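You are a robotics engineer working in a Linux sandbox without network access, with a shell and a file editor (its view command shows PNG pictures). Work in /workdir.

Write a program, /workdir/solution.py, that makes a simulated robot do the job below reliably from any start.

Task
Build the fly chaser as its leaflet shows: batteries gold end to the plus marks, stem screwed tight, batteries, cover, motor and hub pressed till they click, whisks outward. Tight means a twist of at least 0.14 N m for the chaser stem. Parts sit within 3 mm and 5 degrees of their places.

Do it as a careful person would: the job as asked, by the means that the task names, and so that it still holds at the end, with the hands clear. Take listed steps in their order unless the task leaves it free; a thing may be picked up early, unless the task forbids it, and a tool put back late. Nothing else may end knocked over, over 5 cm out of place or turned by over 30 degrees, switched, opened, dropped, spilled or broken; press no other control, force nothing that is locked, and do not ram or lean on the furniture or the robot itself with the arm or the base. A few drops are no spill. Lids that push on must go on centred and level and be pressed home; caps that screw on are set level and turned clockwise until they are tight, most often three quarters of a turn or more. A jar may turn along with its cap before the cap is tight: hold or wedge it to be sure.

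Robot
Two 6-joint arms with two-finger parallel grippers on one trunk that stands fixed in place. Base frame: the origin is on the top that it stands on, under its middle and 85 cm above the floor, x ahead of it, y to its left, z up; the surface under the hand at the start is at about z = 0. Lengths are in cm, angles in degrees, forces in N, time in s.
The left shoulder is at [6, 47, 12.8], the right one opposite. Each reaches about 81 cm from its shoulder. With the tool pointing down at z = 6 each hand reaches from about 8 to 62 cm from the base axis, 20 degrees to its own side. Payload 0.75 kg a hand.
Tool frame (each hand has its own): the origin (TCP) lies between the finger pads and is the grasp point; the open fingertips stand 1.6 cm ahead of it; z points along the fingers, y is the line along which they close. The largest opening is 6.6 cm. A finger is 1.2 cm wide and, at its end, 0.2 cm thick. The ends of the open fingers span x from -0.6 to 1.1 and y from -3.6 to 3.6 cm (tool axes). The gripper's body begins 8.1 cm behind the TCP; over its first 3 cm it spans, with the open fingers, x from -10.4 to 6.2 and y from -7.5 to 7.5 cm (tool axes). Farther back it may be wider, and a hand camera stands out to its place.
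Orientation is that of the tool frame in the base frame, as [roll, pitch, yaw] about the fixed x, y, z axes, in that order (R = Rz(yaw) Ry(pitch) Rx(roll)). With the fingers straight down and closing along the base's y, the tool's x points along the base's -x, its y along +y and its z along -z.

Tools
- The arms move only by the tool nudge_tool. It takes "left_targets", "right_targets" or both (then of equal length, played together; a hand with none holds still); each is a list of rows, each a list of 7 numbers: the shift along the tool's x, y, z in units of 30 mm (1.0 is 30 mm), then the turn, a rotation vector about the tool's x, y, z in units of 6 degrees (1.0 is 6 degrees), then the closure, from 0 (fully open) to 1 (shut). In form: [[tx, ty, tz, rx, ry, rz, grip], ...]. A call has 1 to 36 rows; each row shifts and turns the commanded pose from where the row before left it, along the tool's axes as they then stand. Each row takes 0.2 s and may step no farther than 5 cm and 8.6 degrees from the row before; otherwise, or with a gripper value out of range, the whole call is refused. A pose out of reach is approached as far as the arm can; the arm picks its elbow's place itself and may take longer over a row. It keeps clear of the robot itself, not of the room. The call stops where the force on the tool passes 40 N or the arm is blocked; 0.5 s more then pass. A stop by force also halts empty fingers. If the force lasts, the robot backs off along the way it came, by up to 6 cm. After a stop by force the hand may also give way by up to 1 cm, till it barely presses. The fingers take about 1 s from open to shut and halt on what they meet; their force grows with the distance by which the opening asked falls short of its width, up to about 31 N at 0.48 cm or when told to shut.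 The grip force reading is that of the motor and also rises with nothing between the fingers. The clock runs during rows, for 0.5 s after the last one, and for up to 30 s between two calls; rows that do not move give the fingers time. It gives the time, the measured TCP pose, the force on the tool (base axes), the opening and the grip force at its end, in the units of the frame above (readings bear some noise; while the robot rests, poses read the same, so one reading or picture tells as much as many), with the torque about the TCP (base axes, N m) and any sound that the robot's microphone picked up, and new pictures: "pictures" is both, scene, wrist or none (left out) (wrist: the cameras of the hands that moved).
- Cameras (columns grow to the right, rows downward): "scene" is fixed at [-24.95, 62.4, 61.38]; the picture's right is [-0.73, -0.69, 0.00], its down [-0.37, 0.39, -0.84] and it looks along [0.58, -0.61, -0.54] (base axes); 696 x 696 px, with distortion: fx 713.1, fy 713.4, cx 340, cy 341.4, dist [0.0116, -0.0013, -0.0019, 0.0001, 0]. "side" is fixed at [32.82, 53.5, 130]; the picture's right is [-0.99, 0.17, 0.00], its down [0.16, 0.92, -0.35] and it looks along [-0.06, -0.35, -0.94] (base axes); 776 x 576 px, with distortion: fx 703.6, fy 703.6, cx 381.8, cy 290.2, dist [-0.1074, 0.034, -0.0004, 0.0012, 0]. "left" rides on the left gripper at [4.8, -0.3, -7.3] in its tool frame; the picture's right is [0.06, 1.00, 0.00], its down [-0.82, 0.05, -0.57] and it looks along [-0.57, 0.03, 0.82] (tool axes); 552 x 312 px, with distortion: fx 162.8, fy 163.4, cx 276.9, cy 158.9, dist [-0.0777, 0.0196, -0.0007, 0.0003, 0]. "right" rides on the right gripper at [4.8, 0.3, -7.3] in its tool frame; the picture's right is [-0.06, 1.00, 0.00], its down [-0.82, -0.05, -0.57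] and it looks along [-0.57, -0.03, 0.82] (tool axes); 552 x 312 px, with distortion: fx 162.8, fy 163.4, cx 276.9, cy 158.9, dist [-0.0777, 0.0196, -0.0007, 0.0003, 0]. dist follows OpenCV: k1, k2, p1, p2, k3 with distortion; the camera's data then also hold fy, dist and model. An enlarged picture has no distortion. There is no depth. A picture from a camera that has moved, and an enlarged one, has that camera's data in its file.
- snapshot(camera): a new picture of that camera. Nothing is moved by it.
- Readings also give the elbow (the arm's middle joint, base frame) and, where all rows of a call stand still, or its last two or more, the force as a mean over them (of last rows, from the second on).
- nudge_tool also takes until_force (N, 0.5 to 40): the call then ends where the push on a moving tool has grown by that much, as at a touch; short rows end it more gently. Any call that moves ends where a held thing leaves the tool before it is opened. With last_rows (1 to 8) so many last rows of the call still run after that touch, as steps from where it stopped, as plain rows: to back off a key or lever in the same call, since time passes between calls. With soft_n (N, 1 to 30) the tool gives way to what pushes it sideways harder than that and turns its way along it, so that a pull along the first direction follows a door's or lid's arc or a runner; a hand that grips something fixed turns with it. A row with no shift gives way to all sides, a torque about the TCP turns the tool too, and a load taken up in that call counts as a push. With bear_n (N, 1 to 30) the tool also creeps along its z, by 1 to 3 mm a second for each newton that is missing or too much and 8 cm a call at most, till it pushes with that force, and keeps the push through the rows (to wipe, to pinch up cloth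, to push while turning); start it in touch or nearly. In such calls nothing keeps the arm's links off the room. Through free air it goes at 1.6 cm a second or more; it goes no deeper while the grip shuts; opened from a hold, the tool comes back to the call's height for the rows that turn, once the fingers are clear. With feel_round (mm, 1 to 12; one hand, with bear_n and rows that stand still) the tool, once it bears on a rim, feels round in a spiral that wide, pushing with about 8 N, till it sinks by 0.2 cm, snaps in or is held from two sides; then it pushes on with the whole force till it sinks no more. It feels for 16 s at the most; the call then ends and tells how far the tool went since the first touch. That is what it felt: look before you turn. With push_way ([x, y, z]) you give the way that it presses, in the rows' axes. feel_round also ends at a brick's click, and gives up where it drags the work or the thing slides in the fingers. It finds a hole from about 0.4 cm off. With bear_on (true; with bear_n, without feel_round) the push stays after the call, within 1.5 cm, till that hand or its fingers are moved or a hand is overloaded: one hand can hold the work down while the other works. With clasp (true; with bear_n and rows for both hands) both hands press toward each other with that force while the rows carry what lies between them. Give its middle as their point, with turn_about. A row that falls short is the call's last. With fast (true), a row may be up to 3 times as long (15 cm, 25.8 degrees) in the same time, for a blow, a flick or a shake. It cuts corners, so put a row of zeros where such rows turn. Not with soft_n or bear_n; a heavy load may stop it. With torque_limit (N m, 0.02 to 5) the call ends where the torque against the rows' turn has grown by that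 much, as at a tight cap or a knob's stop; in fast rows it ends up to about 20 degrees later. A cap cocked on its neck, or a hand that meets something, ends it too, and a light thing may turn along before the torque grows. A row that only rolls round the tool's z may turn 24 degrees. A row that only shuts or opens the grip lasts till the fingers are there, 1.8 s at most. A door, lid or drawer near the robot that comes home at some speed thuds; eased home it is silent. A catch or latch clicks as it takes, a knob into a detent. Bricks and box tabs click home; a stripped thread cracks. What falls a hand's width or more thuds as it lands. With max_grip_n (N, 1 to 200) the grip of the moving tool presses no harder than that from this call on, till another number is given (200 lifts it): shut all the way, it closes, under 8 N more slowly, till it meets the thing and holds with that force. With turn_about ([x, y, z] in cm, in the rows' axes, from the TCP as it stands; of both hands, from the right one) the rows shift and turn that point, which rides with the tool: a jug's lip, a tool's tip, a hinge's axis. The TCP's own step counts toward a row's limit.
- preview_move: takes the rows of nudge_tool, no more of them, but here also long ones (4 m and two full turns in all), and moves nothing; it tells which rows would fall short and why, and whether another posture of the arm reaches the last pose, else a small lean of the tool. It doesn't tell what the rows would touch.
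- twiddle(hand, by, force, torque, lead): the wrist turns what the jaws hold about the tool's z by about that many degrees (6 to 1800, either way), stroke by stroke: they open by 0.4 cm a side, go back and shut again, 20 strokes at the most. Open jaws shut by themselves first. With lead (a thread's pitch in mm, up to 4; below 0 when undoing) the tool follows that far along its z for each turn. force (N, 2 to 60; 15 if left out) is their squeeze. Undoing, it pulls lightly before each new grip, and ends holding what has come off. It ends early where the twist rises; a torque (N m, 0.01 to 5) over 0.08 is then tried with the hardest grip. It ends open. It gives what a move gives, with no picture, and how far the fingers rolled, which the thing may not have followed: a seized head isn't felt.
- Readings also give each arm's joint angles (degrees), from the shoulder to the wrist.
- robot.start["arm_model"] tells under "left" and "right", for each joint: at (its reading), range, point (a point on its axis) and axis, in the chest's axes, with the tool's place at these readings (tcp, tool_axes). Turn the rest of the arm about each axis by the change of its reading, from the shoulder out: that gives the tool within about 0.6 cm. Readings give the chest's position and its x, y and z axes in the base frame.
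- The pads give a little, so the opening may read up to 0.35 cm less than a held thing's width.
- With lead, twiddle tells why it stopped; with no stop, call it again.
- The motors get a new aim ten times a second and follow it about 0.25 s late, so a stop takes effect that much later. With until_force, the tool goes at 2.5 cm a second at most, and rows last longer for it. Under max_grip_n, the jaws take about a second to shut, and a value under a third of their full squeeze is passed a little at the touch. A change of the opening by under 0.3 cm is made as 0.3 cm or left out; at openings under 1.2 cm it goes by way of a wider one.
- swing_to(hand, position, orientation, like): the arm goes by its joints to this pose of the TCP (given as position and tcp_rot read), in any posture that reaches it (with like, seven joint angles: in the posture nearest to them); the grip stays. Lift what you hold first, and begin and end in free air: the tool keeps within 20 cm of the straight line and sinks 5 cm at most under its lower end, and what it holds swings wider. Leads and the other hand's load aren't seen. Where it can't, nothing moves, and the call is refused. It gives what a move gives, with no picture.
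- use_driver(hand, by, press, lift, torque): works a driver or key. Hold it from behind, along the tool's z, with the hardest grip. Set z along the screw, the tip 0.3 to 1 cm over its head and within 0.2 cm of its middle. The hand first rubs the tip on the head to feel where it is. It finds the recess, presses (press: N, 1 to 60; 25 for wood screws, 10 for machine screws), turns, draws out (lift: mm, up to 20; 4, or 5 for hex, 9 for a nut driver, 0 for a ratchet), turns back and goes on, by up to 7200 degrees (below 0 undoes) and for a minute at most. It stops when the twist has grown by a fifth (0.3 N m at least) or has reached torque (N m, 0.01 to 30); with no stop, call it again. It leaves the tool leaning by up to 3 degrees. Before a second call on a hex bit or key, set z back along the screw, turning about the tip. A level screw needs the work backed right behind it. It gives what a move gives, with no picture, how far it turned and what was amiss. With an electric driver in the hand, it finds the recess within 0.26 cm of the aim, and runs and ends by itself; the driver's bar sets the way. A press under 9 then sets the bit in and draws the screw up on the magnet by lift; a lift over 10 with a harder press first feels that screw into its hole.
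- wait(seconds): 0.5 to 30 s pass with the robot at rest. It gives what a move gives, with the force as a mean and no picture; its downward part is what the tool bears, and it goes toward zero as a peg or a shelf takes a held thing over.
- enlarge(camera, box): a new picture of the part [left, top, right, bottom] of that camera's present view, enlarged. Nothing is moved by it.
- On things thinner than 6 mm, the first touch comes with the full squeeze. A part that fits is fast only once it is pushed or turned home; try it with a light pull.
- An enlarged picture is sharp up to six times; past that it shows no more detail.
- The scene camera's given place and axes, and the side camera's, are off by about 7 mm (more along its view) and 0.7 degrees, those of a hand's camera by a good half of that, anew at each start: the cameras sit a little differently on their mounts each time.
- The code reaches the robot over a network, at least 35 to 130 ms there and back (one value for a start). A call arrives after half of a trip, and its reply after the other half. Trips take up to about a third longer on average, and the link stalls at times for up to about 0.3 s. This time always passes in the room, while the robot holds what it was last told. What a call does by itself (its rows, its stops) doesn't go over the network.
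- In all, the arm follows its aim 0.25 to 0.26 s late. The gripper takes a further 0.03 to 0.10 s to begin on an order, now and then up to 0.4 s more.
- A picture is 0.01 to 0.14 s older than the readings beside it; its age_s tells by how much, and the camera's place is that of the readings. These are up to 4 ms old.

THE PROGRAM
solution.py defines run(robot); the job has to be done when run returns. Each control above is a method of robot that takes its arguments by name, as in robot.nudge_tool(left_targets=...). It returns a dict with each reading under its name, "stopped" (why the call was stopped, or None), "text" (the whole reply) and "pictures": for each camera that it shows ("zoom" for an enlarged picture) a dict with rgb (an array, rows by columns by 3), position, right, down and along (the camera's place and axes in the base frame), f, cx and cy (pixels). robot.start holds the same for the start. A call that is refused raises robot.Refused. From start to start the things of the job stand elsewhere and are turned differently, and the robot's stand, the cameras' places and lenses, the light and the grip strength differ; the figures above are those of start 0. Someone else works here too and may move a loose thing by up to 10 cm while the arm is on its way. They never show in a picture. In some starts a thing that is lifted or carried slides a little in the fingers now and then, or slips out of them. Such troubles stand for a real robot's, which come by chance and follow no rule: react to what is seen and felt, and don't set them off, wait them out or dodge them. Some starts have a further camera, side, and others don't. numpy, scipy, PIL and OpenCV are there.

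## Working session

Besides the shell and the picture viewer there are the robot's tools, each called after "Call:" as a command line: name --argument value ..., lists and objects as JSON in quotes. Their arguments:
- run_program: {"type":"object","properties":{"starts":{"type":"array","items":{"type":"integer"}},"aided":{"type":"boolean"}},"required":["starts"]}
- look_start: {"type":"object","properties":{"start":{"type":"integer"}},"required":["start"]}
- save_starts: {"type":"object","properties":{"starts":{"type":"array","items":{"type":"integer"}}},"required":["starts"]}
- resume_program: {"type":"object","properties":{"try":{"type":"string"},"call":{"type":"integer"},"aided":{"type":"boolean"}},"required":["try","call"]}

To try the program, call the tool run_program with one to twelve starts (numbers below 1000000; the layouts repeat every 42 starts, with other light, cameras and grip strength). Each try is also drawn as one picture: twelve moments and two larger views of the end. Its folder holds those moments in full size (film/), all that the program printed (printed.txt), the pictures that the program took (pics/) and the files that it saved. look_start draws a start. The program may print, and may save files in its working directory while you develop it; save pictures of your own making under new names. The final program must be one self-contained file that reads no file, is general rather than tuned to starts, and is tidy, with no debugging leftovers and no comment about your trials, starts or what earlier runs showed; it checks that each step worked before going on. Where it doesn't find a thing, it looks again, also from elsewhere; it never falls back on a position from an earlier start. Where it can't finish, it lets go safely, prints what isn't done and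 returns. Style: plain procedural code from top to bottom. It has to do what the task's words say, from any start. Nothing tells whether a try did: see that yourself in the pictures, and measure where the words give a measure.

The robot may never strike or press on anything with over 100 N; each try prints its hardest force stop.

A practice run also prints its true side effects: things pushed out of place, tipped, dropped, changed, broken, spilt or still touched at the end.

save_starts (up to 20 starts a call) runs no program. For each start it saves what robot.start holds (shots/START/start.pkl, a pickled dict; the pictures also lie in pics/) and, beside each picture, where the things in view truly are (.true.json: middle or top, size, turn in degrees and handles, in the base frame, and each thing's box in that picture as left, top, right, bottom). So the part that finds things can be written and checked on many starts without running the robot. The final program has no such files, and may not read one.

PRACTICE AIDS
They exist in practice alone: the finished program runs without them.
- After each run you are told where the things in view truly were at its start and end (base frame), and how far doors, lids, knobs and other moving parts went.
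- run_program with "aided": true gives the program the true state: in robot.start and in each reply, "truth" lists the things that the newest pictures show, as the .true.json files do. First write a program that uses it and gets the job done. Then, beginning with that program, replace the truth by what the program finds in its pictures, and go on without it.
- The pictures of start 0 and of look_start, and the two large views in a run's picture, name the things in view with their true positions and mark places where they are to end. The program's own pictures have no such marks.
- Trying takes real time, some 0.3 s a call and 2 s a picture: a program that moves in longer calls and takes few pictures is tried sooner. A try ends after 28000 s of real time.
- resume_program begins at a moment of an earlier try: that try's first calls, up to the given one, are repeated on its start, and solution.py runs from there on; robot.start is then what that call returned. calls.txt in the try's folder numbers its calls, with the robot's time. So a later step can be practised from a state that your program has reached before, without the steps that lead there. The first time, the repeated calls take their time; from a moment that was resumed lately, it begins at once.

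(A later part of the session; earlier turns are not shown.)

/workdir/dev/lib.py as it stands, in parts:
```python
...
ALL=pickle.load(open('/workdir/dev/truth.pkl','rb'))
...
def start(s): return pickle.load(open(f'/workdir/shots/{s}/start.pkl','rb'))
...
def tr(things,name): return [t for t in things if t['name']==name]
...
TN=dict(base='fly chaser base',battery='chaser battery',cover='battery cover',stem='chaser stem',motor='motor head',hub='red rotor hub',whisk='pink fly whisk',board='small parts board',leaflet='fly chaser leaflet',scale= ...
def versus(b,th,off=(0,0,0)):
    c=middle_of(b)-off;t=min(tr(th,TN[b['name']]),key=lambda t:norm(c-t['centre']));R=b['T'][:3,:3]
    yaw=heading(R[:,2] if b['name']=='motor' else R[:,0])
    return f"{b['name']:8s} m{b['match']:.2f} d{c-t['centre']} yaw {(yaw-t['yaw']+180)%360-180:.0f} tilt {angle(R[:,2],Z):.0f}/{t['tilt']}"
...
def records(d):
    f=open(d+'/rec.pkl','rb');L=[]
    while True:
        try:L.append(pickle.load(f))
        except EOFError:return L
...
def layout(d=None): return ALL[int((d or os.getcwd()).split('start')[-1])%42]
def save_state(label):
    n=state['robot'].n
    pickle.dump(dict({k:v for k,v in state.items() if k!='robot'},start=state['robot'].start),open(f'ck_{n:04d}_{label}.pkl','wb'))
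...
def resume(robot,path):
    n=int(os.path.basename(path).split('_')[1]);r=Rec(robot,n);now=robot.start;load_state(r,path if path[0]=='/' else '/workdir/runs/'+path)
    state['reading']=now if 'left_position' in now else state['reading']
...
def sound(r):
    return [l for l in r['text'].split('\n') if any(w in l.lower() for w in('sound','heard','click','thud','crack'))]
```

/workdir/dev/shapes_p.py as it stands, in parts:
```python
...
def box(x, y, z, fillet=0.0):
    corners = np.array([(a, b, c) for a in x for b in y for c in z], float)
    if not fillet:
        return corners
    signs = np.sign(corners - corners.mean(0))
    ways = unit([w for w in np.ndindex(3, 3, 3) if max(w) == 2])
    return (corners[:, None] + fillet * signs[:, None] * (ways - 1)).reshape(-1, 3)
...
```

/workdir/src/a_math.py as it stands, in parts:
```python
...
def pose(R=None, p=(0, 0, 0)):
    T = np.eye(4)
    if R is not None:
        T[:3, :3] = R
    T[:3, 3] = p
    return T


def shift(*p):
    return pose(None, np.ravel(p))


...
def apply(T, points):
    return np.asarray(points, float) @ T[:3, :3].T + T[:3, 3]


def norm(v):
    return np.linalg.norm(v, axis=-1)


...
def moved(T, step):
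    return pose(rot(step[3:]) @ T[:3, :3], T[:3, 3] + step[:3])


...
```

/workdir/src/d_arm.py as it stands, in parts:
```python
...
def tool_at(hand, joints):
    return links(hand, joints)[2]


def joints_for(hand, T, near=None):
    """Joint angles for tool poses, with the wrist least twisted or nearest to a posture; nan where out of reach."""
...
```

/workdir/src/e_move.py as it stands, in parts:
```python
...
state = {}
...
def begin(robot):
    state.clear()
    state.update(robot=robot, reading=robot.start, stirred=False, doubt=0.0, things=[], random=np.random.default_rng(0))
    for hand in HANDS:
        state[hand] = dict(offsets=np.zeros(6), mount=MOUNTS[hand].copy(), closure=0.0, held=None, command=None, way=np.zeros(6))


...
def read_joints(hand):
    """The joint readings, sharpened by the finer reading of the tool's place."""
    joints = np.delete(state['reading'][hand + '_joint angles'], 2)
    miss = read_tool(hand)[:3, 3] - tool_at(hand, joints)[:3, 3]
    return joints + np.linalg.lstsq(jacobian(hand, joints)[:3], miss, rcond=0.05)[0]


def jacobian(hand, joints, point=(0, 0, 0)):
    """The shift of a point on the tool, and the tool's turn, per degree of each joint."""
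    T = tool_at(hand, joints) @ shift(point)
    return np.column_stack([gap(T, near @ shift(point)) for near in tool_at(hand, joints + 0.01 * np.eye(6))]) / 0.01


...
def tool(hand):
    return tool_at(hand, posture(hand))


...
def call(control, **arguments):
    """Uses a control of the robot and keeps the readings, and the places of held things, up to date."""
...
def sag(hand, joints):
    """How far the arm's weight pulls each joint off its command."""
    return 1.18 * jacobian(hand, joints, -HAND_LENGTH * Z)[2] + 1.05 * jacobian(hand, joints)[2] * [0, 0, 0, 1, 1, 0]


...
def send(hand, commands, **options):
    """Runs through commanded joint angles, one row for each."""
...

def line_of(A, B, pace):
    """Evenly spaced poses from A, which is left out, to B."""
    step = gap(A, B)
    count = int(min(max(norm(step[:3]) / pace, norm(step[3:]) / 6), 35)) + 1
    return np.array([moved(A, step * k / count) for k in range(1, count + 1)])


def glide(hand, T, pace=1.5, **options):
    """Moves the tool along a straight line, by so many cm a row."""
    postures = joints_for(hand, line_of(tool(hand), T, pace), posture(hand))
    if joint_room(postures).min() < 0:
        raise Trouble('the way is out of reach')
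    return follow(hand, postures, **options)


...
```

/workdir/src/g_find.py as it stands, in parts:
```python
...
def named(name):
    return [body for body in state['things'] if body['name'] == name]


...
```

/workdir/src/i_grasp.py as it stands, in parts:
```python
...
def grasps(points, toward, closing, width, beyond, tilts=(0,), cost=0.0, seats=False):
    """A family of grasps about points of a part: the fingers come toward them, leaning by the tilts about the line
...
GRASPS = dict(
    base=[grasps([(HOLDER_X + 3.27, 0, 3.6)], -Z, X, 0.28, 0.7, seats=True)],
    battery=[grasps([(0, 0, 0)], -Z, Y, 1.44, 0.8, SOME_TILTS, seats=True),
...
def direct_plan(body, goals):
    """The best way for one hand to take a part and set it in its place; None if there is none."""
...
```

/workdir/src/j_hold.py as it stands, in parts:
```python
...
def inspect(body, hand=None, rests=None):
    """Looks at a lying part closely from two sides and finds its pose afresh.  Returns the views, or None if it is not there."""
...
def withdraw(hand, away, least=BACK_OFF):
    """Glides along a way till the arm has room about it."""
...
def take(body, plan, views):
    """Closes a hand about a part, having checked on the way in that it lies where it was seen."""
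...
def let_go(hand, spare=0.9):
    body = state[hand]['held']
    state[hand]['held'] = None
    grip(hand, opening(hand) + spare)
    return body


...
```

View /workdir/runs/019_start0/film.png

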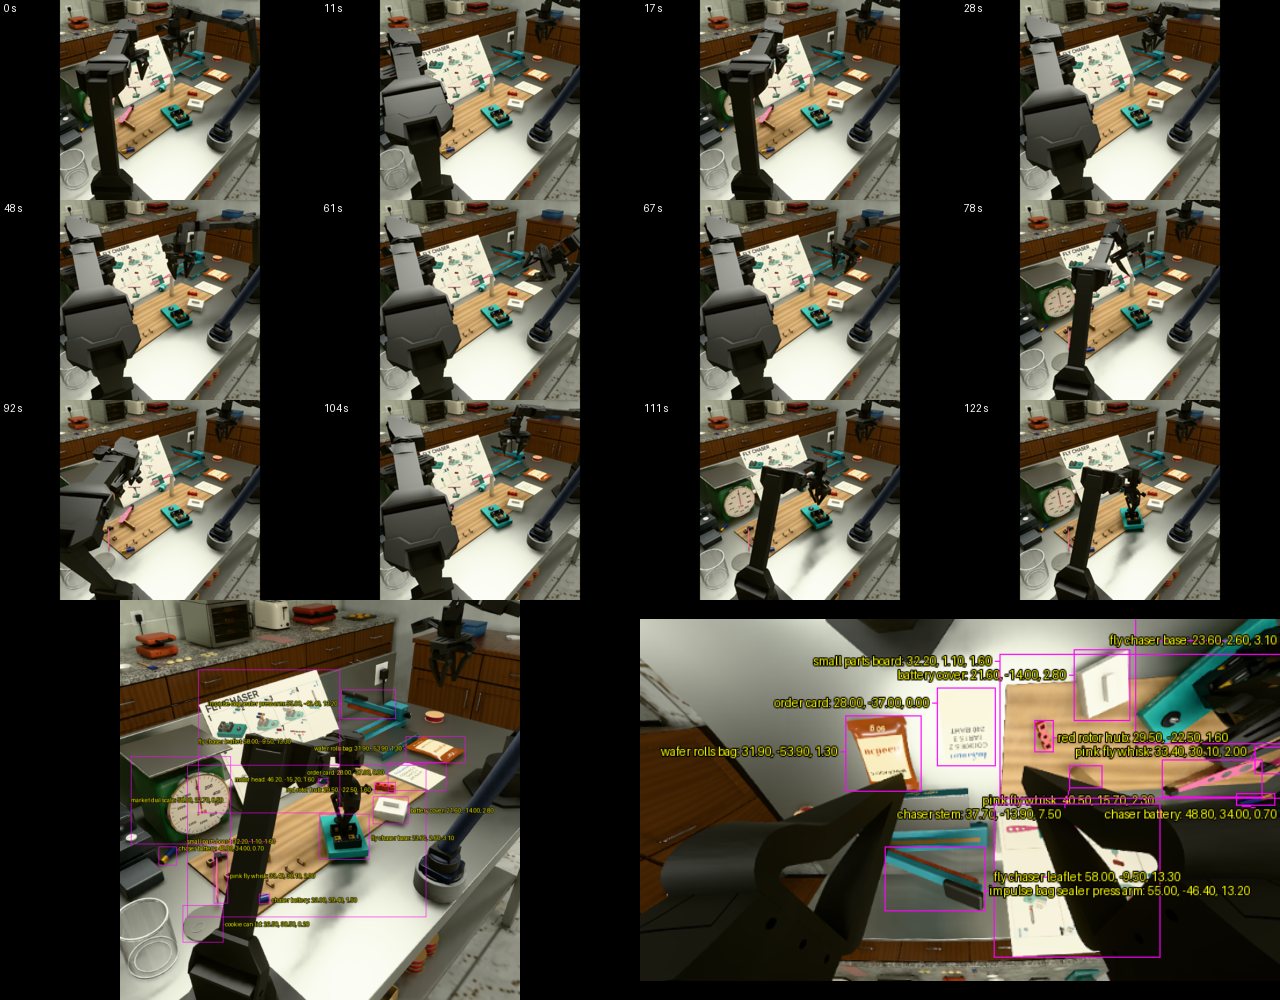

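```bash
cd /workdir; cat > dev/show.py <<'E'
exec(open('/workdir/dev/lib.py').read())
d=sys.argv[1];h=sys.argv[2];a=int(sys.argv[3]) if len(sys.argv)>3 else 0;b=int(sys.argv[4]) if len(sys.argv)>4 else 9999
L=records(glob.glob(f'/workdir/runs/{d}*')[0])
for i,(n,k,r) in list(enumerate(L))[a:b]:
    if isinstance(r,str): print(i,n,r);continue
    if 'left_position' not in r: continue
    ks={x:(len(y) if x.endswith('targets') else y) for x,y in k.items() if x not in('position','orientation','like','pictures','seconds')}
    print(i,n[:5],*[f'{x[:6]}={y}' for x,y in ks.items()],f"t{r['t']:.1f}",np.array(r[h+'_position']),'F',np.array(r[h+'_force']).round(0),'T',np.array(r[h+'_ft_torque']),r[h+'_opening'],r['stopped'] or '',*sound(r))
E
python dev/show.py 019 left 12; python - <<'E'
exec(open('/workdir/dev/lib.py').read())
L=records('/workdir/runs/019_start0');print(L[-1][2]['text']);print(L[-1][2].keys())
E
```

```text
12 swing hand=right t106.0 [24.5  37.87 30.22] F [ 0. -1. -2.] T [-0.02 -0.08  0.12] 6.59 
13 nudge left_t=1 t107.5 [24.56 37.94 30.24] F [ 0.  2. -1.] T [-0.04  0.09 -0.08] 2.05 
14 swing hand=left t109.1 [30.67 19.2  23.95] F [-4.  7. -4.] T [ 0.03  0.11 -0.1 ] 2.05 
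15 swing hand=left t110.6 [22.86 -0.47 10.05] F [-3. 12. -2.] T [ 0.09  0.09 -0.14] 2.05 
16 nudge left_t=2 t111.7 [23.1  -0.44  8.03] F [ 1. -1.  2.] T [ 0.08 -0.03 -0.04] 2.05 
17 wait t112.8 [23.1  -0.43  7.99] F [ 0. -2.  3.] T [ 0.13  0.01 -0.08] 2.05 
19 nudge left_t=3 t114.2 [23.18 -0.51  6.29] F [ 1. -1.  3.] T [ 0.07  0.1  -0.11] 2.05 
20 nudge left_t=1 t115.0 [23.05 -0.45  6.13] F [-0. -2.  3.] T [-0.09 -0.12 -0.08] 2.05 
21 nudge left_t=3 t116.3 [23.16 -0.39  5.4 ] F [ 2. -7. 10.] T [ 0.17  0.32 -0.02] 2.08 
22 nudge left_t=1 t117.3 [23.16 -0.4   5.13] F [ 1. -2.  7.] T [ 0.32 -0.07 -0.12] 0.29 
23 nudge left_t=5 t118.9 [23.04  0.23  7.18] F [ -0.  -3. -22.] T [-0.14 -0.22  0.06] 0.29 
24 wait t120.0 [23.08  0.21  7.24] F [ -1.  -4. -21.] T [-0.13 -0.23  0.07] 0.29 
26 swing hand=left t121.7 [23.96  2.06  5.45] F [-5. 17. -9.] T [-0.38 -0.2  -0.11] 0.32 stopped (left hand): the force on the tool passed its limit at 40 N (the readings are from after the stop); the commanded pose is now the measured one
t: 121.7
left_position: [23.96, 2.06, 5.45]
left_tcp_rot: [178.3, 5.9, -128.9]
left_force: [-4.6, 17.4, -9.4]
left_ft_torque: [-0.38, -0.2, -0.11]
left_opening: 0.32
left_grip_force: 31.6
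left_joint angles: [69.9, 33.2, 0.0, 74.9, -4.2, 76.4, 122.2]
left_elbow: [13.39, 26.9, 34.6]
right_position: [23.6, -37.44, 30.17]
right_tcp_rot: [178.4, -1.0, 179.6]
right_force: [2.6, 0.7, 1.0]
right_ft_torque: [-0.04, 0.11, -0.06]
right_opening: 6.59
right_grip_force: 0.1
right_joint angles: [26.6, -28.0, 0.0, 102.5, 2.0, 105.7, 27.5]
right_elbow: [-1.91, -50.91, 42.1]
chest position: [0.01, 0.02, 12.79]
chest axes: [[1.0, 0.0, -0.0001], [0.0, 1.0, 0.0], [0.0001, 0.0, 1.0]]
stops so far: 1, the hardest at 40 N
stopped (left hand): the force on the tool passed its limit at 40 N (the readings are from after the stop); the commanded pose is now the measured one
dict_keys(['stopped', 'text', 't', 'left_position', 'left_tcp_rot', 'left_force', 'left_ft_torque', 'left_opening', 'left_grip_force', 'left_joint angles', 'left_elbow', 'right_position', 'right_tcp_rot', 'right_force', 'right_ft_torque', 'right_opening', 'right_grip_force', 'right_joint angles', 'right_elbow', 'chest position', 'chest axes', 'stops so far', 'stopped (left hand)', 'truth', 'pictures'])
```

```bash
cd /workdir; python - <<'E'
exec(open('/workdir/dev/lib.py').read())
L=records('/workdir/runs/019_start0')
for i in (16,19,20,21,23): print(i,np.array(L[i][1]['left_targets'])[:,:3].sum(0)*3, L[i][2]['left_position'],L[i][2]['left_tcp_rot'], L[i][2]['left_joint angles'])
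print(L[24][2]['text'][:600])
for s in range(42):
    th=ALL[s];b=tr(th,TN['base'])[0];bo=tr(th,TN['board'])[0]
    T=pose(rot(b['yaw']*Z),b['centre']);e=bo['centre'][0]-11.45
    c=apply(T,box(7.3,4.5,(0,0))[::2])
    print(s,b['centre'],b['yaw'],'tilt',b['tilt'],'edge',round(e,1),'com',round(b['centre'][0]-e,1),'holder',round(apply(T,(-3,0,0))[0]-e,1),'stud',round(apply(T,(4.68,0,0))[0]-e,1),'minx',round(c[:,0].min()-e,1), 'reachL/R',[round(norm((apply(T,(4.68,0,0))-SHOULDER[h])[:2])) for h in HANDS],[round(norm((apply(T,(-3,0,0))-SHOULDER[h])[:2])) for h in HANDS])
E
```

```text
16 [-0.63 -0.01  2.52] [23.1, -0.44, 8.03] [-175.4, 0.8, -107.4] [71.9, 31.2, 0.0, 73.2, -4.4, 73.6, 145.6]
19 [0.03 0.12 1.79] [23.18, -0.51, 6.29] [-175.4, 1.0, -107.3] [71.8, 32.5, 0.0, 74.4, -4.6, 71.3, 145.8]
20 [-0.04  0.19 -0.  ] [23.05, -0.45, 6.13] [-175.9, 1.1, -107.2] [71.8, 32.6, 0.0, 74.5, -4.2, 71.4, 145.8]
21 [-0.   -0.09  1.13] [23.16, -0.39, 5.4] [-175.5, 1.1, -107.4] [71.8, 32.9, 0.0, 75.4, -4.5, 69.9, 145.8]
23 [ 0.3  -0.87 -6.47] [23.04, 0.23, 7.18] [-177.4, 4.2, -107.6] [71.8, 33.1, 0.0, 71.6, -4.7, 77.2, 145.1]
t: 120.0
left_position: [23.08, 0.21, 7.24]
left_tcp_rot: [-177.4, 4.2, -107.6]
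left_force: [-0.6, -3.5, -21.0]
left_mean force: [0.37, -3.25, -22.03]
left_ft_torque: [-0.13, -0.23, 0.07]
left_opening: 0.29
left_grip_force: 30.9
left_joint angles: [71.8, 33.1, 0.0, 71.5, -4.7, 77.3, 145.1]
left_elbow: [12.7, 26.7, 34.7]
right_position: [23.6, -37.44, 30.18]
right_tcp_rot: [178.4, -1.0, 179.5]
right_force: [2.3, 1.2, 2.1]
right_mean force: [2.0, 1.52, 1.47]
right_ft_torque: [0.05, -0.03, -0.08]
right_opening: 6.59
right_grip_force: 0.0
right_joint angles: [26.6, -28.0, 0.0, 102.5, 2.0, 105.7, 2
0 [23.0, -0.1, 2.8] -18.0 tilt 2 edge 20.8 com 2.2 holder -0.6 stud 6.7 minx -6.1 reachL/R [53, 50] [48, 50]Traceback (most recent call last):
  File "<stdin>", line 6, in <module>
IndexError: list index out of range
```

```bash
cd /workdir; python - <<'E'
exec(open('/workdir/dev/lib.py').read())
for s in range(42):
    th=ALL[s]
    if not tr(th,TN['base']) or not tr(th,TN['board']): print(s,'missing',[t['name'] for t in th][:3]);continue
    b=tr(th,TN['base'])[0];bo=tr(th,TN['board'])[0]
    T=pose(rot(b['yaw']*Z),b['centre']);e=bo['centre'][0]-11.45
    c=apply(T,box(7.3,4.5,(0,0))[::2])
    print(s,b['centre'],b['yaw'],'tilt',b['tilt'],'com',round(b['centre'][0]-e,1),'hold',round(apply(T,(-3,0,0))[0]-e,1),'stud',round(apply(T,(4.68,0,0))[0]-e,1),'minx',round(c[:,0].min()-e,1),[round(norm((apply(T,(4.68,0,0))-SHOULDER[h])[:2])) for h in HANDS],[round(norm((apply(T,(-3,0,0))-SHOULDER[h])[:2])) for h in HANDS])
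E
```

```text
0 [23.0, -0.1, 2.8] -18.0 tilt 2 com 2.2 hold -0.6 stud 6.7 minx -6.1 [53, 50] [48, 50]
1 missing ['fly chaser base', 'pink fly whisk', 'pink fly whisk']
2 missing ['fly chaser base', 'pink fly whisk', 'pink fly whisk']
3 [27.1, 12.8, 2.9] 12.0 tilt 0 com 6.3 hold 3.4 stud 10.9 minx -1.7 [42, 66] [39, 62]
4 [20.0, 7.9, 2.7] -156.0 tilt 4 com -0.8 hold 2.0 stud -5.0 minx -9.2 [42, 54] [41, 59]
5 missing ['fly chaser base', 'pink fly whisk', 'pink fly whisk']
6 [25.3, 11.1, 2.9] 169.0 tilt 0 com 5.1 hold 8.0 stud 0.5 minx -3.0 [38, 61] [43, 62]
7 [21.0, -12.7, 2.7] 165.0 tilt 2 com 0.2 hold 3.1 stud -4.3 minx -8.0 [59, 37] [63, 38]
8 [16.2, 9.8, 2.8] 32.0 tilt 4 com 0.4 hold -2.1 stud 4.4 minx -8.1 [37, 61] [40, 56]
9 [22.2, 8.1, 2.9] -61.0 tilt 0 com 0.8 hold -0.7 stud 3.0 minx -6.7 [47, 54] [39, 60]
10 [28.2, 4.3, 2.9] -71.0 tilt 0 com 12.4 hold 11.5 stud 14.0 minx 5.8 [53, 53] [45, 58]
11 [24.3, 5.7, 2.9] 57.0 tilt 0 com 3.5 hold 1.9 stud 6.1 minx -4.2 [43, 60] [47, 53]
12 [35.2, -4.1, 2.9] -173.0 tilt 0 com 14.4 hold 17.4 stud 9.8 minx 6.7 [57, 49] [60, 54]
13 [31.3, 5.8, 2.9] 44.0 tilt 0 com 10.5 hold 8.4 stud 13.9 minx 2.2 [48, 63] [49, 56]
14 [35.2, 13.9, 2.9] 9.0 tilt 0 com 14.4 hold 11.5 stud 19.1 minx 6.5 [47, 70] [43, 66]
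15 missing ['fly chaser base', 'pink fly whisk', 'pink fly whisk']
16 [35.7, 0.1, 2.9] -98.0 tilt 0 com 14.9 hold 15.4 stud 14.3 minx 9.5 [59, 51] [53, 58]
17 [30.5, 13.5, 2.9] 125.0 tilt 0 com 9.7 hold 11.5 stud 7.1 minx 1.9 [37, 68] [45, 64]
18 [29.7, 2.5, 2.9] 115.0 tilt 0 com 8.9 hold 10.2 stud 7.0 minx 1.8 [46, 58] [53, 53]
19 [22.4, 18.9, 2.8] -179.0 tilt 2 com 1.6 hold 4.6 stud -3.0 minx -5.7 [31, 67] [34, 69]
20 [22.5, 2.6, 2.8] -164.0 tilt 2 com 2.6 hold 5.4 stud -1.9 minx -5.7 [47, 50] [48, 54]
21 missing ['fly chaser base', 'pink fly whisk', 'pink fly whisk']
22 missing ['fly chaser base', 'pink fly whisk', 'pink fly whisk']
23 [25.0, 6.2, 2.8] -172.0 tilt 1 com 4.2 hold 7.2 stud -0.4 minx -3.6 [44, 54] [46, 58]
24 [29.9, 9.8, 2.9] 100.0 tilt 0 com 9.1 hold 9.7 stud 8.3 minx 3.5 [40, 66] [47, 59]
25 [29.1, 9.9, 2.9] -139.0 tilt 0 com 8.3 hold 10.6 stud 4.8 minx -0.1 [45, 57] [43, 64]
26 [24.1, 5.6, 2.9] 120.0 tilt 0 com 3.2 hold 4.7 stud 0.8 minx -4.4 [41, 59] [48, 54]
27 [20.5, 0.6, 2.8] -107.0 tilt 7 com -0.3 hold 0.6 stud -1.6 minx -6.7 [53, 45] [46, 53]
28 [27.4, 3.6, 2.9] -179.0 tilt 0 com 6.6 hold 9.6 stud 2.0 minx -0.7 [47, 53] [50, 56]
29 [24.3, -7.7, 2.8] 15.0 tilt 1 com 3.5 hold 0.7 stud 8.1 minx -4.7 [58, 46] [58, 41]
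30 [20.7, 4.7, 2.8] -45.0 tilt 5 com -0.1 hold -2.2 stud 3.3 minx -8.4 [49, 52] [42, 55]
31 [33.4, 6.6, 2.9] 139.0 tilt 0 com 12.6 hold 14.9 stud 9.1 minx 4.2 [44, 61] [52, 60]
32 [33.3, -0.6, 2.9] 89.0 tilt 0 com 12.5 hold 12.5 stud 12.6 minx 7.9 [51, 58] [57, 51]
33 [33.8, 11.5, 2.9] -171.0 tilt 0 com 12.4 hold 15.4 stud 7.8 minx 4.5 [43, 62] [47, 67]
34 [16.3, -1.0, 2.7] -172.0 tilt 2 com 0.6 hold 3.5 stud -4.1 minx -7.3 [49, 46] [49, 48]
35 [20.9, 2.8, 2.7] 15.0 tilt 3 com 0.1 hold -2.7 stud 4.7 minx -8.1 [47, 55] [47, 50]
36 [30.8, 7.9, 2.9] -80.0 tilt 0 com 10.0 hold 9.4 stud 10.8 minx 4.3 [51, 56] [44, 63]
37 [25.2, 15.4, 2.9] 58.0 tilt 0 com 4.4 hold 2.9 stud 6.9 minx -3.2 [35, 70] [38, 62]
38 [20.6, 6.8, 2.8] 134.0 tilt 5 com -0.2 hold 1.9 stud -3.4 minx -8.5 [39, 58] [46, 54]
39 [28.8, 6.6, 2.9] -5.0 tilt 0 com 8.0 hold 5.1 stud 12.7 minx 0.4 [49, 60] [45, 57]
40 [22.4, 10.7, 2.8] -10.0 tilt 2 com 1.6 hold -1.3 stud 6.3 minx -6.3 [43, 61] [38, 60]
41 [21.7, 5.0, 2.9] 131.0 tilt 0 com 0.9 hold 2.9 stud -2.1 minx -7.2 [40, 57] [48, 53]
```

```bash
cd /workdir; cat > dev/stiff.py <<'E'
exec(open('/workdir/dev/lib.py').read())
def series(d):
    L=records(d);cmd={h:None for h in HANDS};out=[]
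    class R:start=L[0][2]
    begin(R)
    for n,k,r in L[1:]:
        if isinstance(r,str) or 'left_position' not in r:continue
        state['reading']=r
        if n=='swing_to':cmd[k['hand']]=np.delete(k['like'],2)
        for h in HANDS:
            if n=='nudge_tool' and h+'_targets' in k and cmd[h] is not None:
                T=tool_at(h,cmd[h])
                for row in k[h+'_targets']:T=T@pose(rot(np.array(row[3:6])*6),np.array(row[:3])*3)
                cmd[h]=joints_for(h,T,cmd[h])
            if r['stopped'] or n=='twiddle' or any(o in k for o in('bear_n','soft_n')):cmd[h]=None
            if cmd[h] is not None:
                q=read_joints(h);J=jacobian(h,q)
                W=np.r_[np.array(r.get(h+'_mean force',r[h+'_force']))/100,np.radians(r[h+'_ft_torque'])]
                tau=np.degrees(J.T@W)  # N m
                out.append((h,n,q,cmd[h],tau,sag(h,q),J))
    return out
if __name__=='__main__':
  S=sum((series(d) for d in sys.argv[1:]),[])
  S=[s for s in S if s[1] in('wait','nudge_tool')]
  for j in range(6):
    d=np.array([(s[2]-s[3])[j] for s in S]);t=np.array([s[4][j] for s in S]);g=np.array([s[5][j] for s in S])
    A=np.c_[t,g];x,*_=np.linalg.lstsq(A,d,rcond=None);print(j,'deg/Nm, sag factor',x.round(3),'rms',np.std(d-A@x).round(3),'tau range',t.min().round(2),t.max().round(2),len(d))
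E
python dev/stiff.py runs/018_start0 runs/019_start0
```

```text
0 deg/Nm, sag factor [0.25 0.  ] rms 0.187 tau range -1.62 1.35 78
1 deg/Nm, sag factor [ 0.24 -0.93] rms 0.421 tau range -5.32 10.59 78
2 deg/Nm, sag factor [ 0.19 -0.84] rms 0.22 tau range -4.8 5.28 78
3 deg/Nm, sag factor [-0.   -2.61] rms 0.122 tau range -0.71 0.62 78
4 deg/Nm, sag factor [-0.03 -1.12] rms 0.173 tau range -3.82 3.53 78
5 deg/Nm, sag factor [2.53 0.  ] rms 0.158 tau range -0.15 0.16 78
```

```bash
cd /workdir; python - <<'E'
import sys;sys.argv=['x'];__name__='m'
exec(open('/workdir/dev/stiff.py').read())
S=series('runs/019_start0')
for s in [s for s in S if s[0]=='left'][-10:]:
    print(s[1][:5],'defl',s[2]-s[3]+s[5],'tau',s[4],'Jz',np.degrees(s[6][2])/100)
E
python - <<'E'
import pickle
S=pickle.load(open('/workdir/shots/0/start.pkl','rb'));print(S['arm_model']['left'].keys() if isinstance(S['arm_model']['left'],dict) else '');print([k for k in S])
E
```

```text
swing defl [-0.21 -0.56  0.49  0.07  0.03 -0.25] tau [-0.57  0.69  2.81 -0.19  1.7  -0.1 ] Jz [ 0.   -0.37 -0.31 -0.01 -0.01  0.  ]
swing defl [-0.1  -0.56  0.4  -0.    0.2  -0.4 ] tau [-0.65  1.61  3.94 -0.14  2.56 -0.15] Jz [ 0.   -0.5  -0.3  -0.01 -0.01  0.  ]
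nudge defl [ 0.3  -0.68 -0.3  -0.09 -0.13 -0.33] tau [-0.12 -1.2  -0.97 -0.17 -0.18 -0.05] Jz [ 0.   -0.5  -0.3  -0.01 -0.01  0.  ]
wait defl [ 0.28 -0.64 -0.28 -0.06 -0.14 -0.33] tau [ 0.14 -1.54 -1.21 -0.09 -0.19 -0.09] Jz [ 0.   -0.5  -0.3  -0.01 -0.01  0.  ]
nudge defl [ 0.27 -0.59 -0.54 -0.11 -0.02 -0.24] tau [-0.19 -1.5  -1.14 -0.13 -0.18 -0.11] Jz [ 0.   -0.5  -0.29 -0.01 -0.01  0.  ]
nudge defl [ 0.24 -0.48 -0.44 -0.13 -0.34 -0.24] tau [ 0.66 -1.87 -1.65  0.05 -0.56 -0.07] Jz [ 0.   -0.5  -0.29 -0.01 -0.01  0.  ]
nudge defl [ 0.2  -0.81 -0.66  0.1   0.4  -0.16] tau [ 0.34 -5.32 -4.8   0.14 -1.27 -0.03] Jz [ 0.   -0.5  -0.29 -0.01 -0.01  0.  ]
nudge defl [ 0.27 -0.56 -0.54 -0.08  0.11 -0.16] tau [ 0.48 -3.28 -2.51 -0.19 -0.35 -0.15] Jz [ 0.   -0.5  -0.29 -0.01 -0.01  0.  ]
nudge defl [ 0.25  3.17  1.72 -0.17 -0.46 -0.05] tau [ 0.54 10.59  5.28  0.4  -0.9   0.08] Jz [ 0.   -0.5  -0.28 -0.02  0.01  0.  ]
wait defl [ 0.21  3.18  1.59 -0.18 -0.38 -0.05] tau [ 0.31 10.59  5.19  0.3  -0.97  0.09] Jz [ 0.   -0.5  -0.28 -0.02  0.01  0.  ]
dict_keys(['at', 'range', 'point', 'axis', 'slides', 'tcp', 'tool_axes'])
['stopped', 'text', 't', 'left_position', 'left_tcp_rot', 'left_force', 'left_ft_torque', 'left_opening', 'left_grip_force', 'left_joint angles', 'left_elbow', 'right_position', 'right_tcp_rot', 'right_force', 'right_ft_torque', 'right_opening', 'right_grip_force', 'right_joint angles', 'right_elbow', 'chest position', 'chest axes', 'pictures', 'arm_model']
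```

```bash
cd /workdir; python - <<'E'
p='src/i_grasp.py';s=open(p).read()
s=s.replace("base=[grasps([(HOLDER_X + 3.27, 0, 3.6)], -Z, X, 0.28, 0.7, seats=True)],","base=[grasps([(HOLDER_X + 2.3, 0, 3.4)], -Z, Y, 6.0, 0.7, seats=True)],")
open(p,'w').write(s)
p='src/e_move.py';s=open(p).read()
s=s.replace('''def line_of(''','''def relax(hand):
    """Takes the strain out of an arm that presses or pulls."""
    if state[hand]['command'] is not None:
        joints = read_joints(hand)
        send(hand, np.linspace(state[hand]['command'], joints + sag(hand, joints), 5)[1:])
        state[hand]['way'] = np.zeros(6)


def line_of(''')
open(p,'w').write(s)
E
cat >> dev/lib.py <<'E'
def strain(h):
    q=read_joints(h);c=state[h]['command'];r=state['reading']
    W=np.r_[np.array(r.get(h+'_mean force',r[h+'_force']))/100,np.radians(r[h+'_ft_torque'])]
    return f"F{np.round(W[:3]*100)} defl{None if c is None else q-c+sag(h,q)} tau{np.degrees(jacobian(h,q).T@W)}"
E
cat > solution.py <<'E'
exec(open('/workdir/dev/lib.py').read())
def run(robot):
    resume(robot,'018_start0/ck_0100_stock.pkl');th=layout()
    base=named('base')[0]
    V=inspect(base);print(versus(base,th))
    goal=pose(rot(-55*Z),(28,3,.8))
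    plan=direct_plan(base,[goal]);print(plan['hand'],plan['cost']);h=plan['hand']
    take(base,plan,V);save_state('gripped')
    T0=tool(h);T1=goal@inv(base['in_hand'])
    glide(h,shift(0,0,.8)@T0);print(strain(h))
    for k in range(8):
        g=gap(tool(h),T1);f=min(1,2.5/norm(g[:2]),15/abs(g[5]))
        g[2]=0;g[3:5]=0
        r=glide(h,moved(tool(h),g*f),.6);call('wait',seconds=.5);print(gap(tool(h),T1),strain(h),r['stopped'])
    relax(h);print(gap(tool(h),T1),strain(h))
    let_go(h);withdraw(h,Z);inspect(base,h);print(gap(goal,base['T']));save_state('based')
E
```

```text
(no output)
```

Call:
resume_program --try "018_start0" --call 100 --aided true

```text
start 0: the program ran to its end; ended at 147 s after 48 calls; force stops 0; side effects: none; picture: runs/020_start0/film.png
truly, at the start (base frame, cm): fly chaser base middle [23.0, -0.1, 2.8], turned -18.0 degrees; pink fly whisk middle [33.4, 30.1, 2.0], turned 146.0 degrees; pink fly whisk middle [40.5, 15.7, 2.3], turned 116.0 degrees; chaser battery middle [23.0, 29.3, 1.5], turned 61.0 degrees; chaser battery middle [48.8, 34.0, 0.7], turned 117.0 degrees; battery cover middle [21.6, -14.0, 2.8], turned -156.0 degrees; chaser stem middle [37.7, -14.0, 7.5], turned 90.0 degrees; motor head middle [46.2, -15.2, 1.6], turned 20.0 degrees; red rotor hub middle [29.5, -22.5, 1.6], turned -155.0 degrees; market dial scale pan middle [58.4, 22.7, 20.3], slid to 0.0 (shut 0.0, open 1.6); small parts board middle [32.2, 1.0, 1.6], turned -90.0 degrees; fly chaser leaflet middle [58.0, -9.5, 13.3], turned -90.0 degrees; market dial scale middle [58.0, 22.7, 8.5], turned -94.0 degrees; cookie can lid middle [26.5, 38.5, 0.2], turned 90.0 degrees; label printer print button middle [51.0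, 39.5, 7.8], slid to -0.0 (shut 0.0, open 0.2); order card middle [28.0, -37.0, 0.0], turned -90.0 degrees
truly, at the end (base frame, cm): fly chaser base middle [29.6, 3.9, 2.8], turned -49.0 degrees; pink fly whisk middle [44.1, 32.1, 2.0], turned 140.0 degrees; pink fly whisk middle [49.6, 17.1, 2.3], turned 110.0 degrees; chaser battery middle [32.8, 33.0, 1.5], turned 56.0 degrees; chaser battery middle [49.0, 35.2, 0.7], turned 153.0 degrees; battery cover middle [27.8, -10.5, 2.8], turned -162.0 degrees; chaser stem middle [43.8, -12.1, 7.5], turned 84.0 degrees; motor head middle [51.0, -15.1, 1.8], turned -2.0 degrees; red rotor hub middle [34.8, -19.8, 1.6], turned -160.0 degrees; small parts board middle [39.8, 3.4, 1.6], turned -96.0 degrees; order card middle [28.0, -37.0, 0.0], turned -90.0 degrees; market dial scale pan middle [60.8, 22.6, 20.3], slid to 0.0 (shut 0.0, open 1.6); market dial scale middle [60.4, 22.6, 8.5], turned -96.0 degrees; cookie can lid middle [26.5, 38.5, 0.2], turned 90.0 degrees; wafer rolls bag middle [31.9, -53.9, 1.3]; fly chaser leaflet middle [61.8, -9.4, 13.3], turned -90.0 degrees
truly, parts that move: market dial scale pan slides from 0 (shut) to 16 (open) mm: 0 at the start, 0 to 0 on the way, 0 at the end; label printer print button slides from 0 (shut) to 2 (open) mm: -0 at the start, -0 to -0 on the way, -0 at the end; impulse bag sealer press arm turns from -24 (shut) to 0 (open) degrees: -24 at the start, -24 to -24 on the way, -24 at the end; impulse bag sealer film dial turns from 0 (shut) to 90 (open) degrees: 0 at the start, 0 to 0 on the way, 0 at the end
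base     m0.80 d[-0.1  -0.08  0.04] yaw 0 tilt 2/2
left 0.11596167748642253
   hover 0.92 [ 0.01  0.08 -0.    0.44  0.06  0.13]
   at [-0.09  0.11 -0.16  0.44  0.22 -0.71]
   shut 5.98 31.2
F[ -4.  13. -14.] defl[-0.08  1.23  1.22  0.04 -0.01  0.04] tau[ 0.01  7.7   7.81  0.35  2.61 -0.02]
[  4.55   2.64  -0.01   0.05   0.75 -23.35] F[ -2. -15.  -7.] defl[ 1.53  1.55 -0.27  1.27  0.07  1.54] tau[ 2.44  2.56 -1.95  1.65 -2.62  0.89] None
[  1.79   1.04  -0.03  -0.03   1.22 -12.29] F[  1. -13.  -9.] defl[ 0.94  1.4  -0.02  0.74 -0.01  1.19] tau[ 1.5   3.53 -1.08  1.04 -2.37  0.61] None
[ 1.61  0.79 -0.06  0.62  0.43  0.06] F[ -5. -13.  -6.] defl[ 2.68  1.34  0.02  1.73 -0.11  2.51] tau[ 3.98  2.31 -1.34  2.27 -2.02  1.17] None
[ 0.62  0.18 -0.07  0.61  0.2   1.22] F[ -5. -15.  -6.] defl[ 3.34  1.2   0.25  1.94 -0.08  1.88] tau[ 4.68  2.04 -1.83  2.38 -2.12  0.9 ] None
[ 0.61  0.17 -0.07  0.6   0.2   1.31] F[-17.   7.  -6.] defl[ 4.08 -0.17  1.54  1.93 -0.39  0.7 ] tau[5.49 4.05 5.8  2.51 2.52 0.41] None
[ 0.58  0.16 -0.09  0.14 -0.13  1.2 ] F[-19.  10.  -6.] defl[ 4.73 -0.03  1.25  2.05  0.31  0.12] tau[6.08 4.02 6.63 2.5  3.21 0.13] None
[-1.63 -0.67 -0.07  0.22  0.33 -1.87] F[-14.   9.  -6.] defl[2.83 0.09 1.06 1.64 0.09 0.22] tau[3.76 3.89 6.01 1.72 2.79 0.25] None
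[-1.59 -0.65 -0.05  0.39  0.84 -1.92] F[  4. -15.  -7.] defl[ 0.48  1.31  0.09  1.23 -0.13  0.43] tau[ 1.19  2.16 -2.61  0.92 -2.82  0.46] None
[-1.59 -0.65 -0.05  0.42  1.07 -1.86] F[-2.  3. -1.] defl[ 0.08 -0.07  0.13 -0.21 -0.19  0.1 ] tau[0.3  0.82 1.27 0.08 0.52 0.01]
[ 1.69  0.82 -0.01 -0.39 -4.7   6.37]
```

```bash
cd /workdir; ls runs/020_start0/*.pkl; cat > solution.py <<'E'
exec(open('/workdir/dev/lib.py').read())
def run(robot):
    resume(robot,glob.glob('/workdir/runs/020_start0/ck*gripped.pkl')[0]);h='left'
    T0=tool(h)
    def go(dz):
        c=state[h]['command'];send(h,joints_for(h,line_of(tool_at(h,c),shift(0,0,dz)@tool_at(h,c),.3),c));call('wait',seconds=.6);print(round(tool(h)[2,3]-T0[2,3],2),strain(h))
    for k in range(5):go(-.6)
    relax(h)
    for k in range(7):go(1)
    for k in range(5):go(-1)
E
```

```text
runs/020_start0/ck_0121_gripped.pkl
runs/020_start0/ck_0148_based.pkl
runs/020_start0/rec.pkl
```

Call:
resume_program --try "020_start0" --call 121 --aided true

```text
start 0: the program ran to its end; ended at 160 s after 35 calls; force stops 0; side effects: fly base is still touched; fly base does not stay where it was left; picture: runs/021_start0/film.png
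truly, at the start (base frame, cm): fly chaser base middle [23.0, -0.1, 2.8], turned -18.0 degrees; pink fly whisk middle [33.4, 30.1, 2.0], turned 146.0 degrees; pink fly whisk middle [40.5, 15.7, 2.3], turned 116.0 degrees; chaser battery middle [23.0, 29.3, 1.5], turned 61.0 degrees; chaser battery middle [48.8, 34.0, 0.7], turned 117.0 degrees; battery cover middle [21.6, -14.0, 2.8], turned -156.0 degrees; chaser stem middle [37.7, -14.0, 7.5], turned 90.0 degrees; motor head middle [46.2, -15.2, 1.6], turned 20.0 degrees; red rotor hub middle [29.5, -22.5, 1.6], turned -155.0 degrees; market dial scale pan middle [58.4, 22.7, 20.3], slid to 0.0 (shut 0.0, open 1.6); small parts board middle [32.2, 1.0, 1.6], turned -90.0 degrees; fly chaser leaflet middle [58.0, -9.5, 13.3], turned -90.0 degrees; market dial scale middle [58.0, 22.7, 8.5], turned -94.0 degrees; cookie can lid middle [26.5, 38.5, 0.2], turned 90.0 degrees; label printer print button middle [51.0, 39.5, 7.8], slid to -0.0 (shut 0.0, open 0.2); order card middle [28.0, -37.0, 0.0], turned -90.0 degrees
truly, at the end (base frame, cm): fly chaser base middle [22.9, 0.3, 3.7], turned -19.0 degrees; pink fly whisk middle [33.4, 30.0, 2.0], turned 146.0 degrees; pink fly whisk middle [40.5, 15.6, 2.3], turned 116.0 degrees; chaser battery middle [23.0, 29.3, 1.5], turned 61.0 degrees; chaser battery middle [48.8, 34.0, 0.7], turned 117.0 degrees; battery cover middle [21.6, -14.1, 2.8], turned -156.0 degrees; chaser stem middle [37.7, -14.0, 7.5], turned 90.0 degrees; motor head middle [46.2, -15.2, 1.6], turned 20.0 degrees; red rotor hub middle [29.5, -22.5, 1.6], turned -155.0 degrees; small parts board middle [32.2, 1.0, 1.6], turned -90.0 degrees; order card middle [28.0, -37.0, 0.0], turned -90.0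 degrees; wafer rolls bag middle [31.9, -53.9, 1.3]; fly chaser leaflet middle [58.0, -9.5, 13.3], turned -90.0 degrees; impulse bag sealer press arm middle [55.0, -46.4, 13.2], turned to -24.0 degrees (shut -24.0, open 0.0); cookie can lid middle [26.5, 38.5, 0.2], turned 90.0 degrees; market dial scale middle [58.0, 22.7, 8.5], turned -94.0 degrees
truly, parts that move: market dial scale pan slides from 0 (shut) to 16 (open) mm: 0 at the start, 0 to 0 on the way, 0 at the end; label printer print button slides from 0 (shut) to 2 (open) mm: -0 at the start, -0 to -0 on the way, -0 at the end; impulse bag sealer press arm turns from -24 (shut) to 0 (open) degrees: -24 at the start, -24 to -24 on the way, -24 at the end; impulse bag sealer film dial turns from 0 (shut) to 90 (open) degrees: 0 at the start, 0 to 0 on the way, 0 at the end
-0.0 F[ 1. -5. 13.] defl[-0.12 -1.12 -0.32  0.1   0.51 -0.07] tau[ 0.2  -6.08 -4.33 -0.15 -0.19  0.05]
-0.02 F[-0.  1. 18.] defl[-0.04 -1.59 -0.68 -0.08  1.22 -0.04] tau[ 0.03 -8.29 -4.22 -0.36  0.93 -0.04]
-0.03 F[-2.  3. 23.] defl[-0.05 -2.31 -0.61 -0.05  1.4  -0.02] tau[ 0.12 -9.98 -4.48 -0.26  1.53  0.05]
-0.34 F[-3.  6. 27.] defl[-0.1  -2.61 -0.65 -0.1   1.43  0.11] tau[ -0.01 -11.26  -4.19  -0.24   2.62   0.16]
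-0.33 F[-2.  5. 33.] defl[-0.12 -3.2  -0.85 -0.08  2.    0.13] tau[ -0.15 -14.3   -5.99  -0.37   2.74   0.21]
-0.32 F[ -2.   5. -11.] defl[ 0.03  0.66  0.82  0.13 -0.71  0.03] tau[0.01 5.37 4.22 0.16 0.63 0.03]
-0.17 F[ -4.  11. -16.] defl[ 0.01  1.29  1.44  0.17 -0.16  0.07] tau[-0.03  8.58  7.83  0.3   2.2   0.07]
0.19 F[ -2.   6. -18.] defl[ 0.02  1.87  1.71  0.13 -0.24  0.1 ] tau[0.14 9.46 7.   0.33 1.17 0.07]
0.85 F[ -2.   3. -20.] defl[-0.02  2.29  1.64  0.17 -0.25  0.13] tau[0.21 9.87 6.42 0.33 0.48 0.05]
1.53 F[ -1.   1. -21.] defl[ 0.    2.66  1.62  0.18 -0.28 -0.04] tau[ 0.37 10.21  6.04  0.38 -0.01  0.04]
2.17 F[  0.  -2. -22.] defl[-0.01  3.    1.73  0.15 -0.37 -0.  ] tau[ 0.25 10.42  5.31  0.36 -0.72  0.07]
3.17 F[  0.  -3. -22.] defl[-0.04  3.25  1.27  0.2  -0.11  0.13] tau[ 0.31 10.56  5.19  0.36 -0.92  0.09]
2.94 F[  5. -18. -16.] defl[-0.04  2.82  0.48  0.23 -0.01 -0.1 ] tau[ 0.47  6.96 -0.62  0.18 -3.75  0.01]
2.32 F[  4. -14. -15.] defl[-0.06  2.32  0.59  0.26  0.04 -0.24] tau[ 0.33  6.54  0.09  0.12 -2.93 -0.05]
1.76 F[  2.  -8. -14.] defl[-0.08  1.84  0.57  0.28  0.01 -0.37] tau[ 0.29  6.39  1.53  0.14 -1.69 -0.1 ]
1.36 F[  1.  -5. -11.] defl[-0.1   1.38  0.19  0.32  0.23 -0.5 ] tau[ 0.24  5.37  1.97  0.14 -0.79 -0.1 ]
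0.58 F[  1.  -3. -11.] defl[-0.09  0.82  0.73  0.31  0.09 -0.43] tau[ 0.11  5.35  2.45  0.17 -0.38 -0.08]
```

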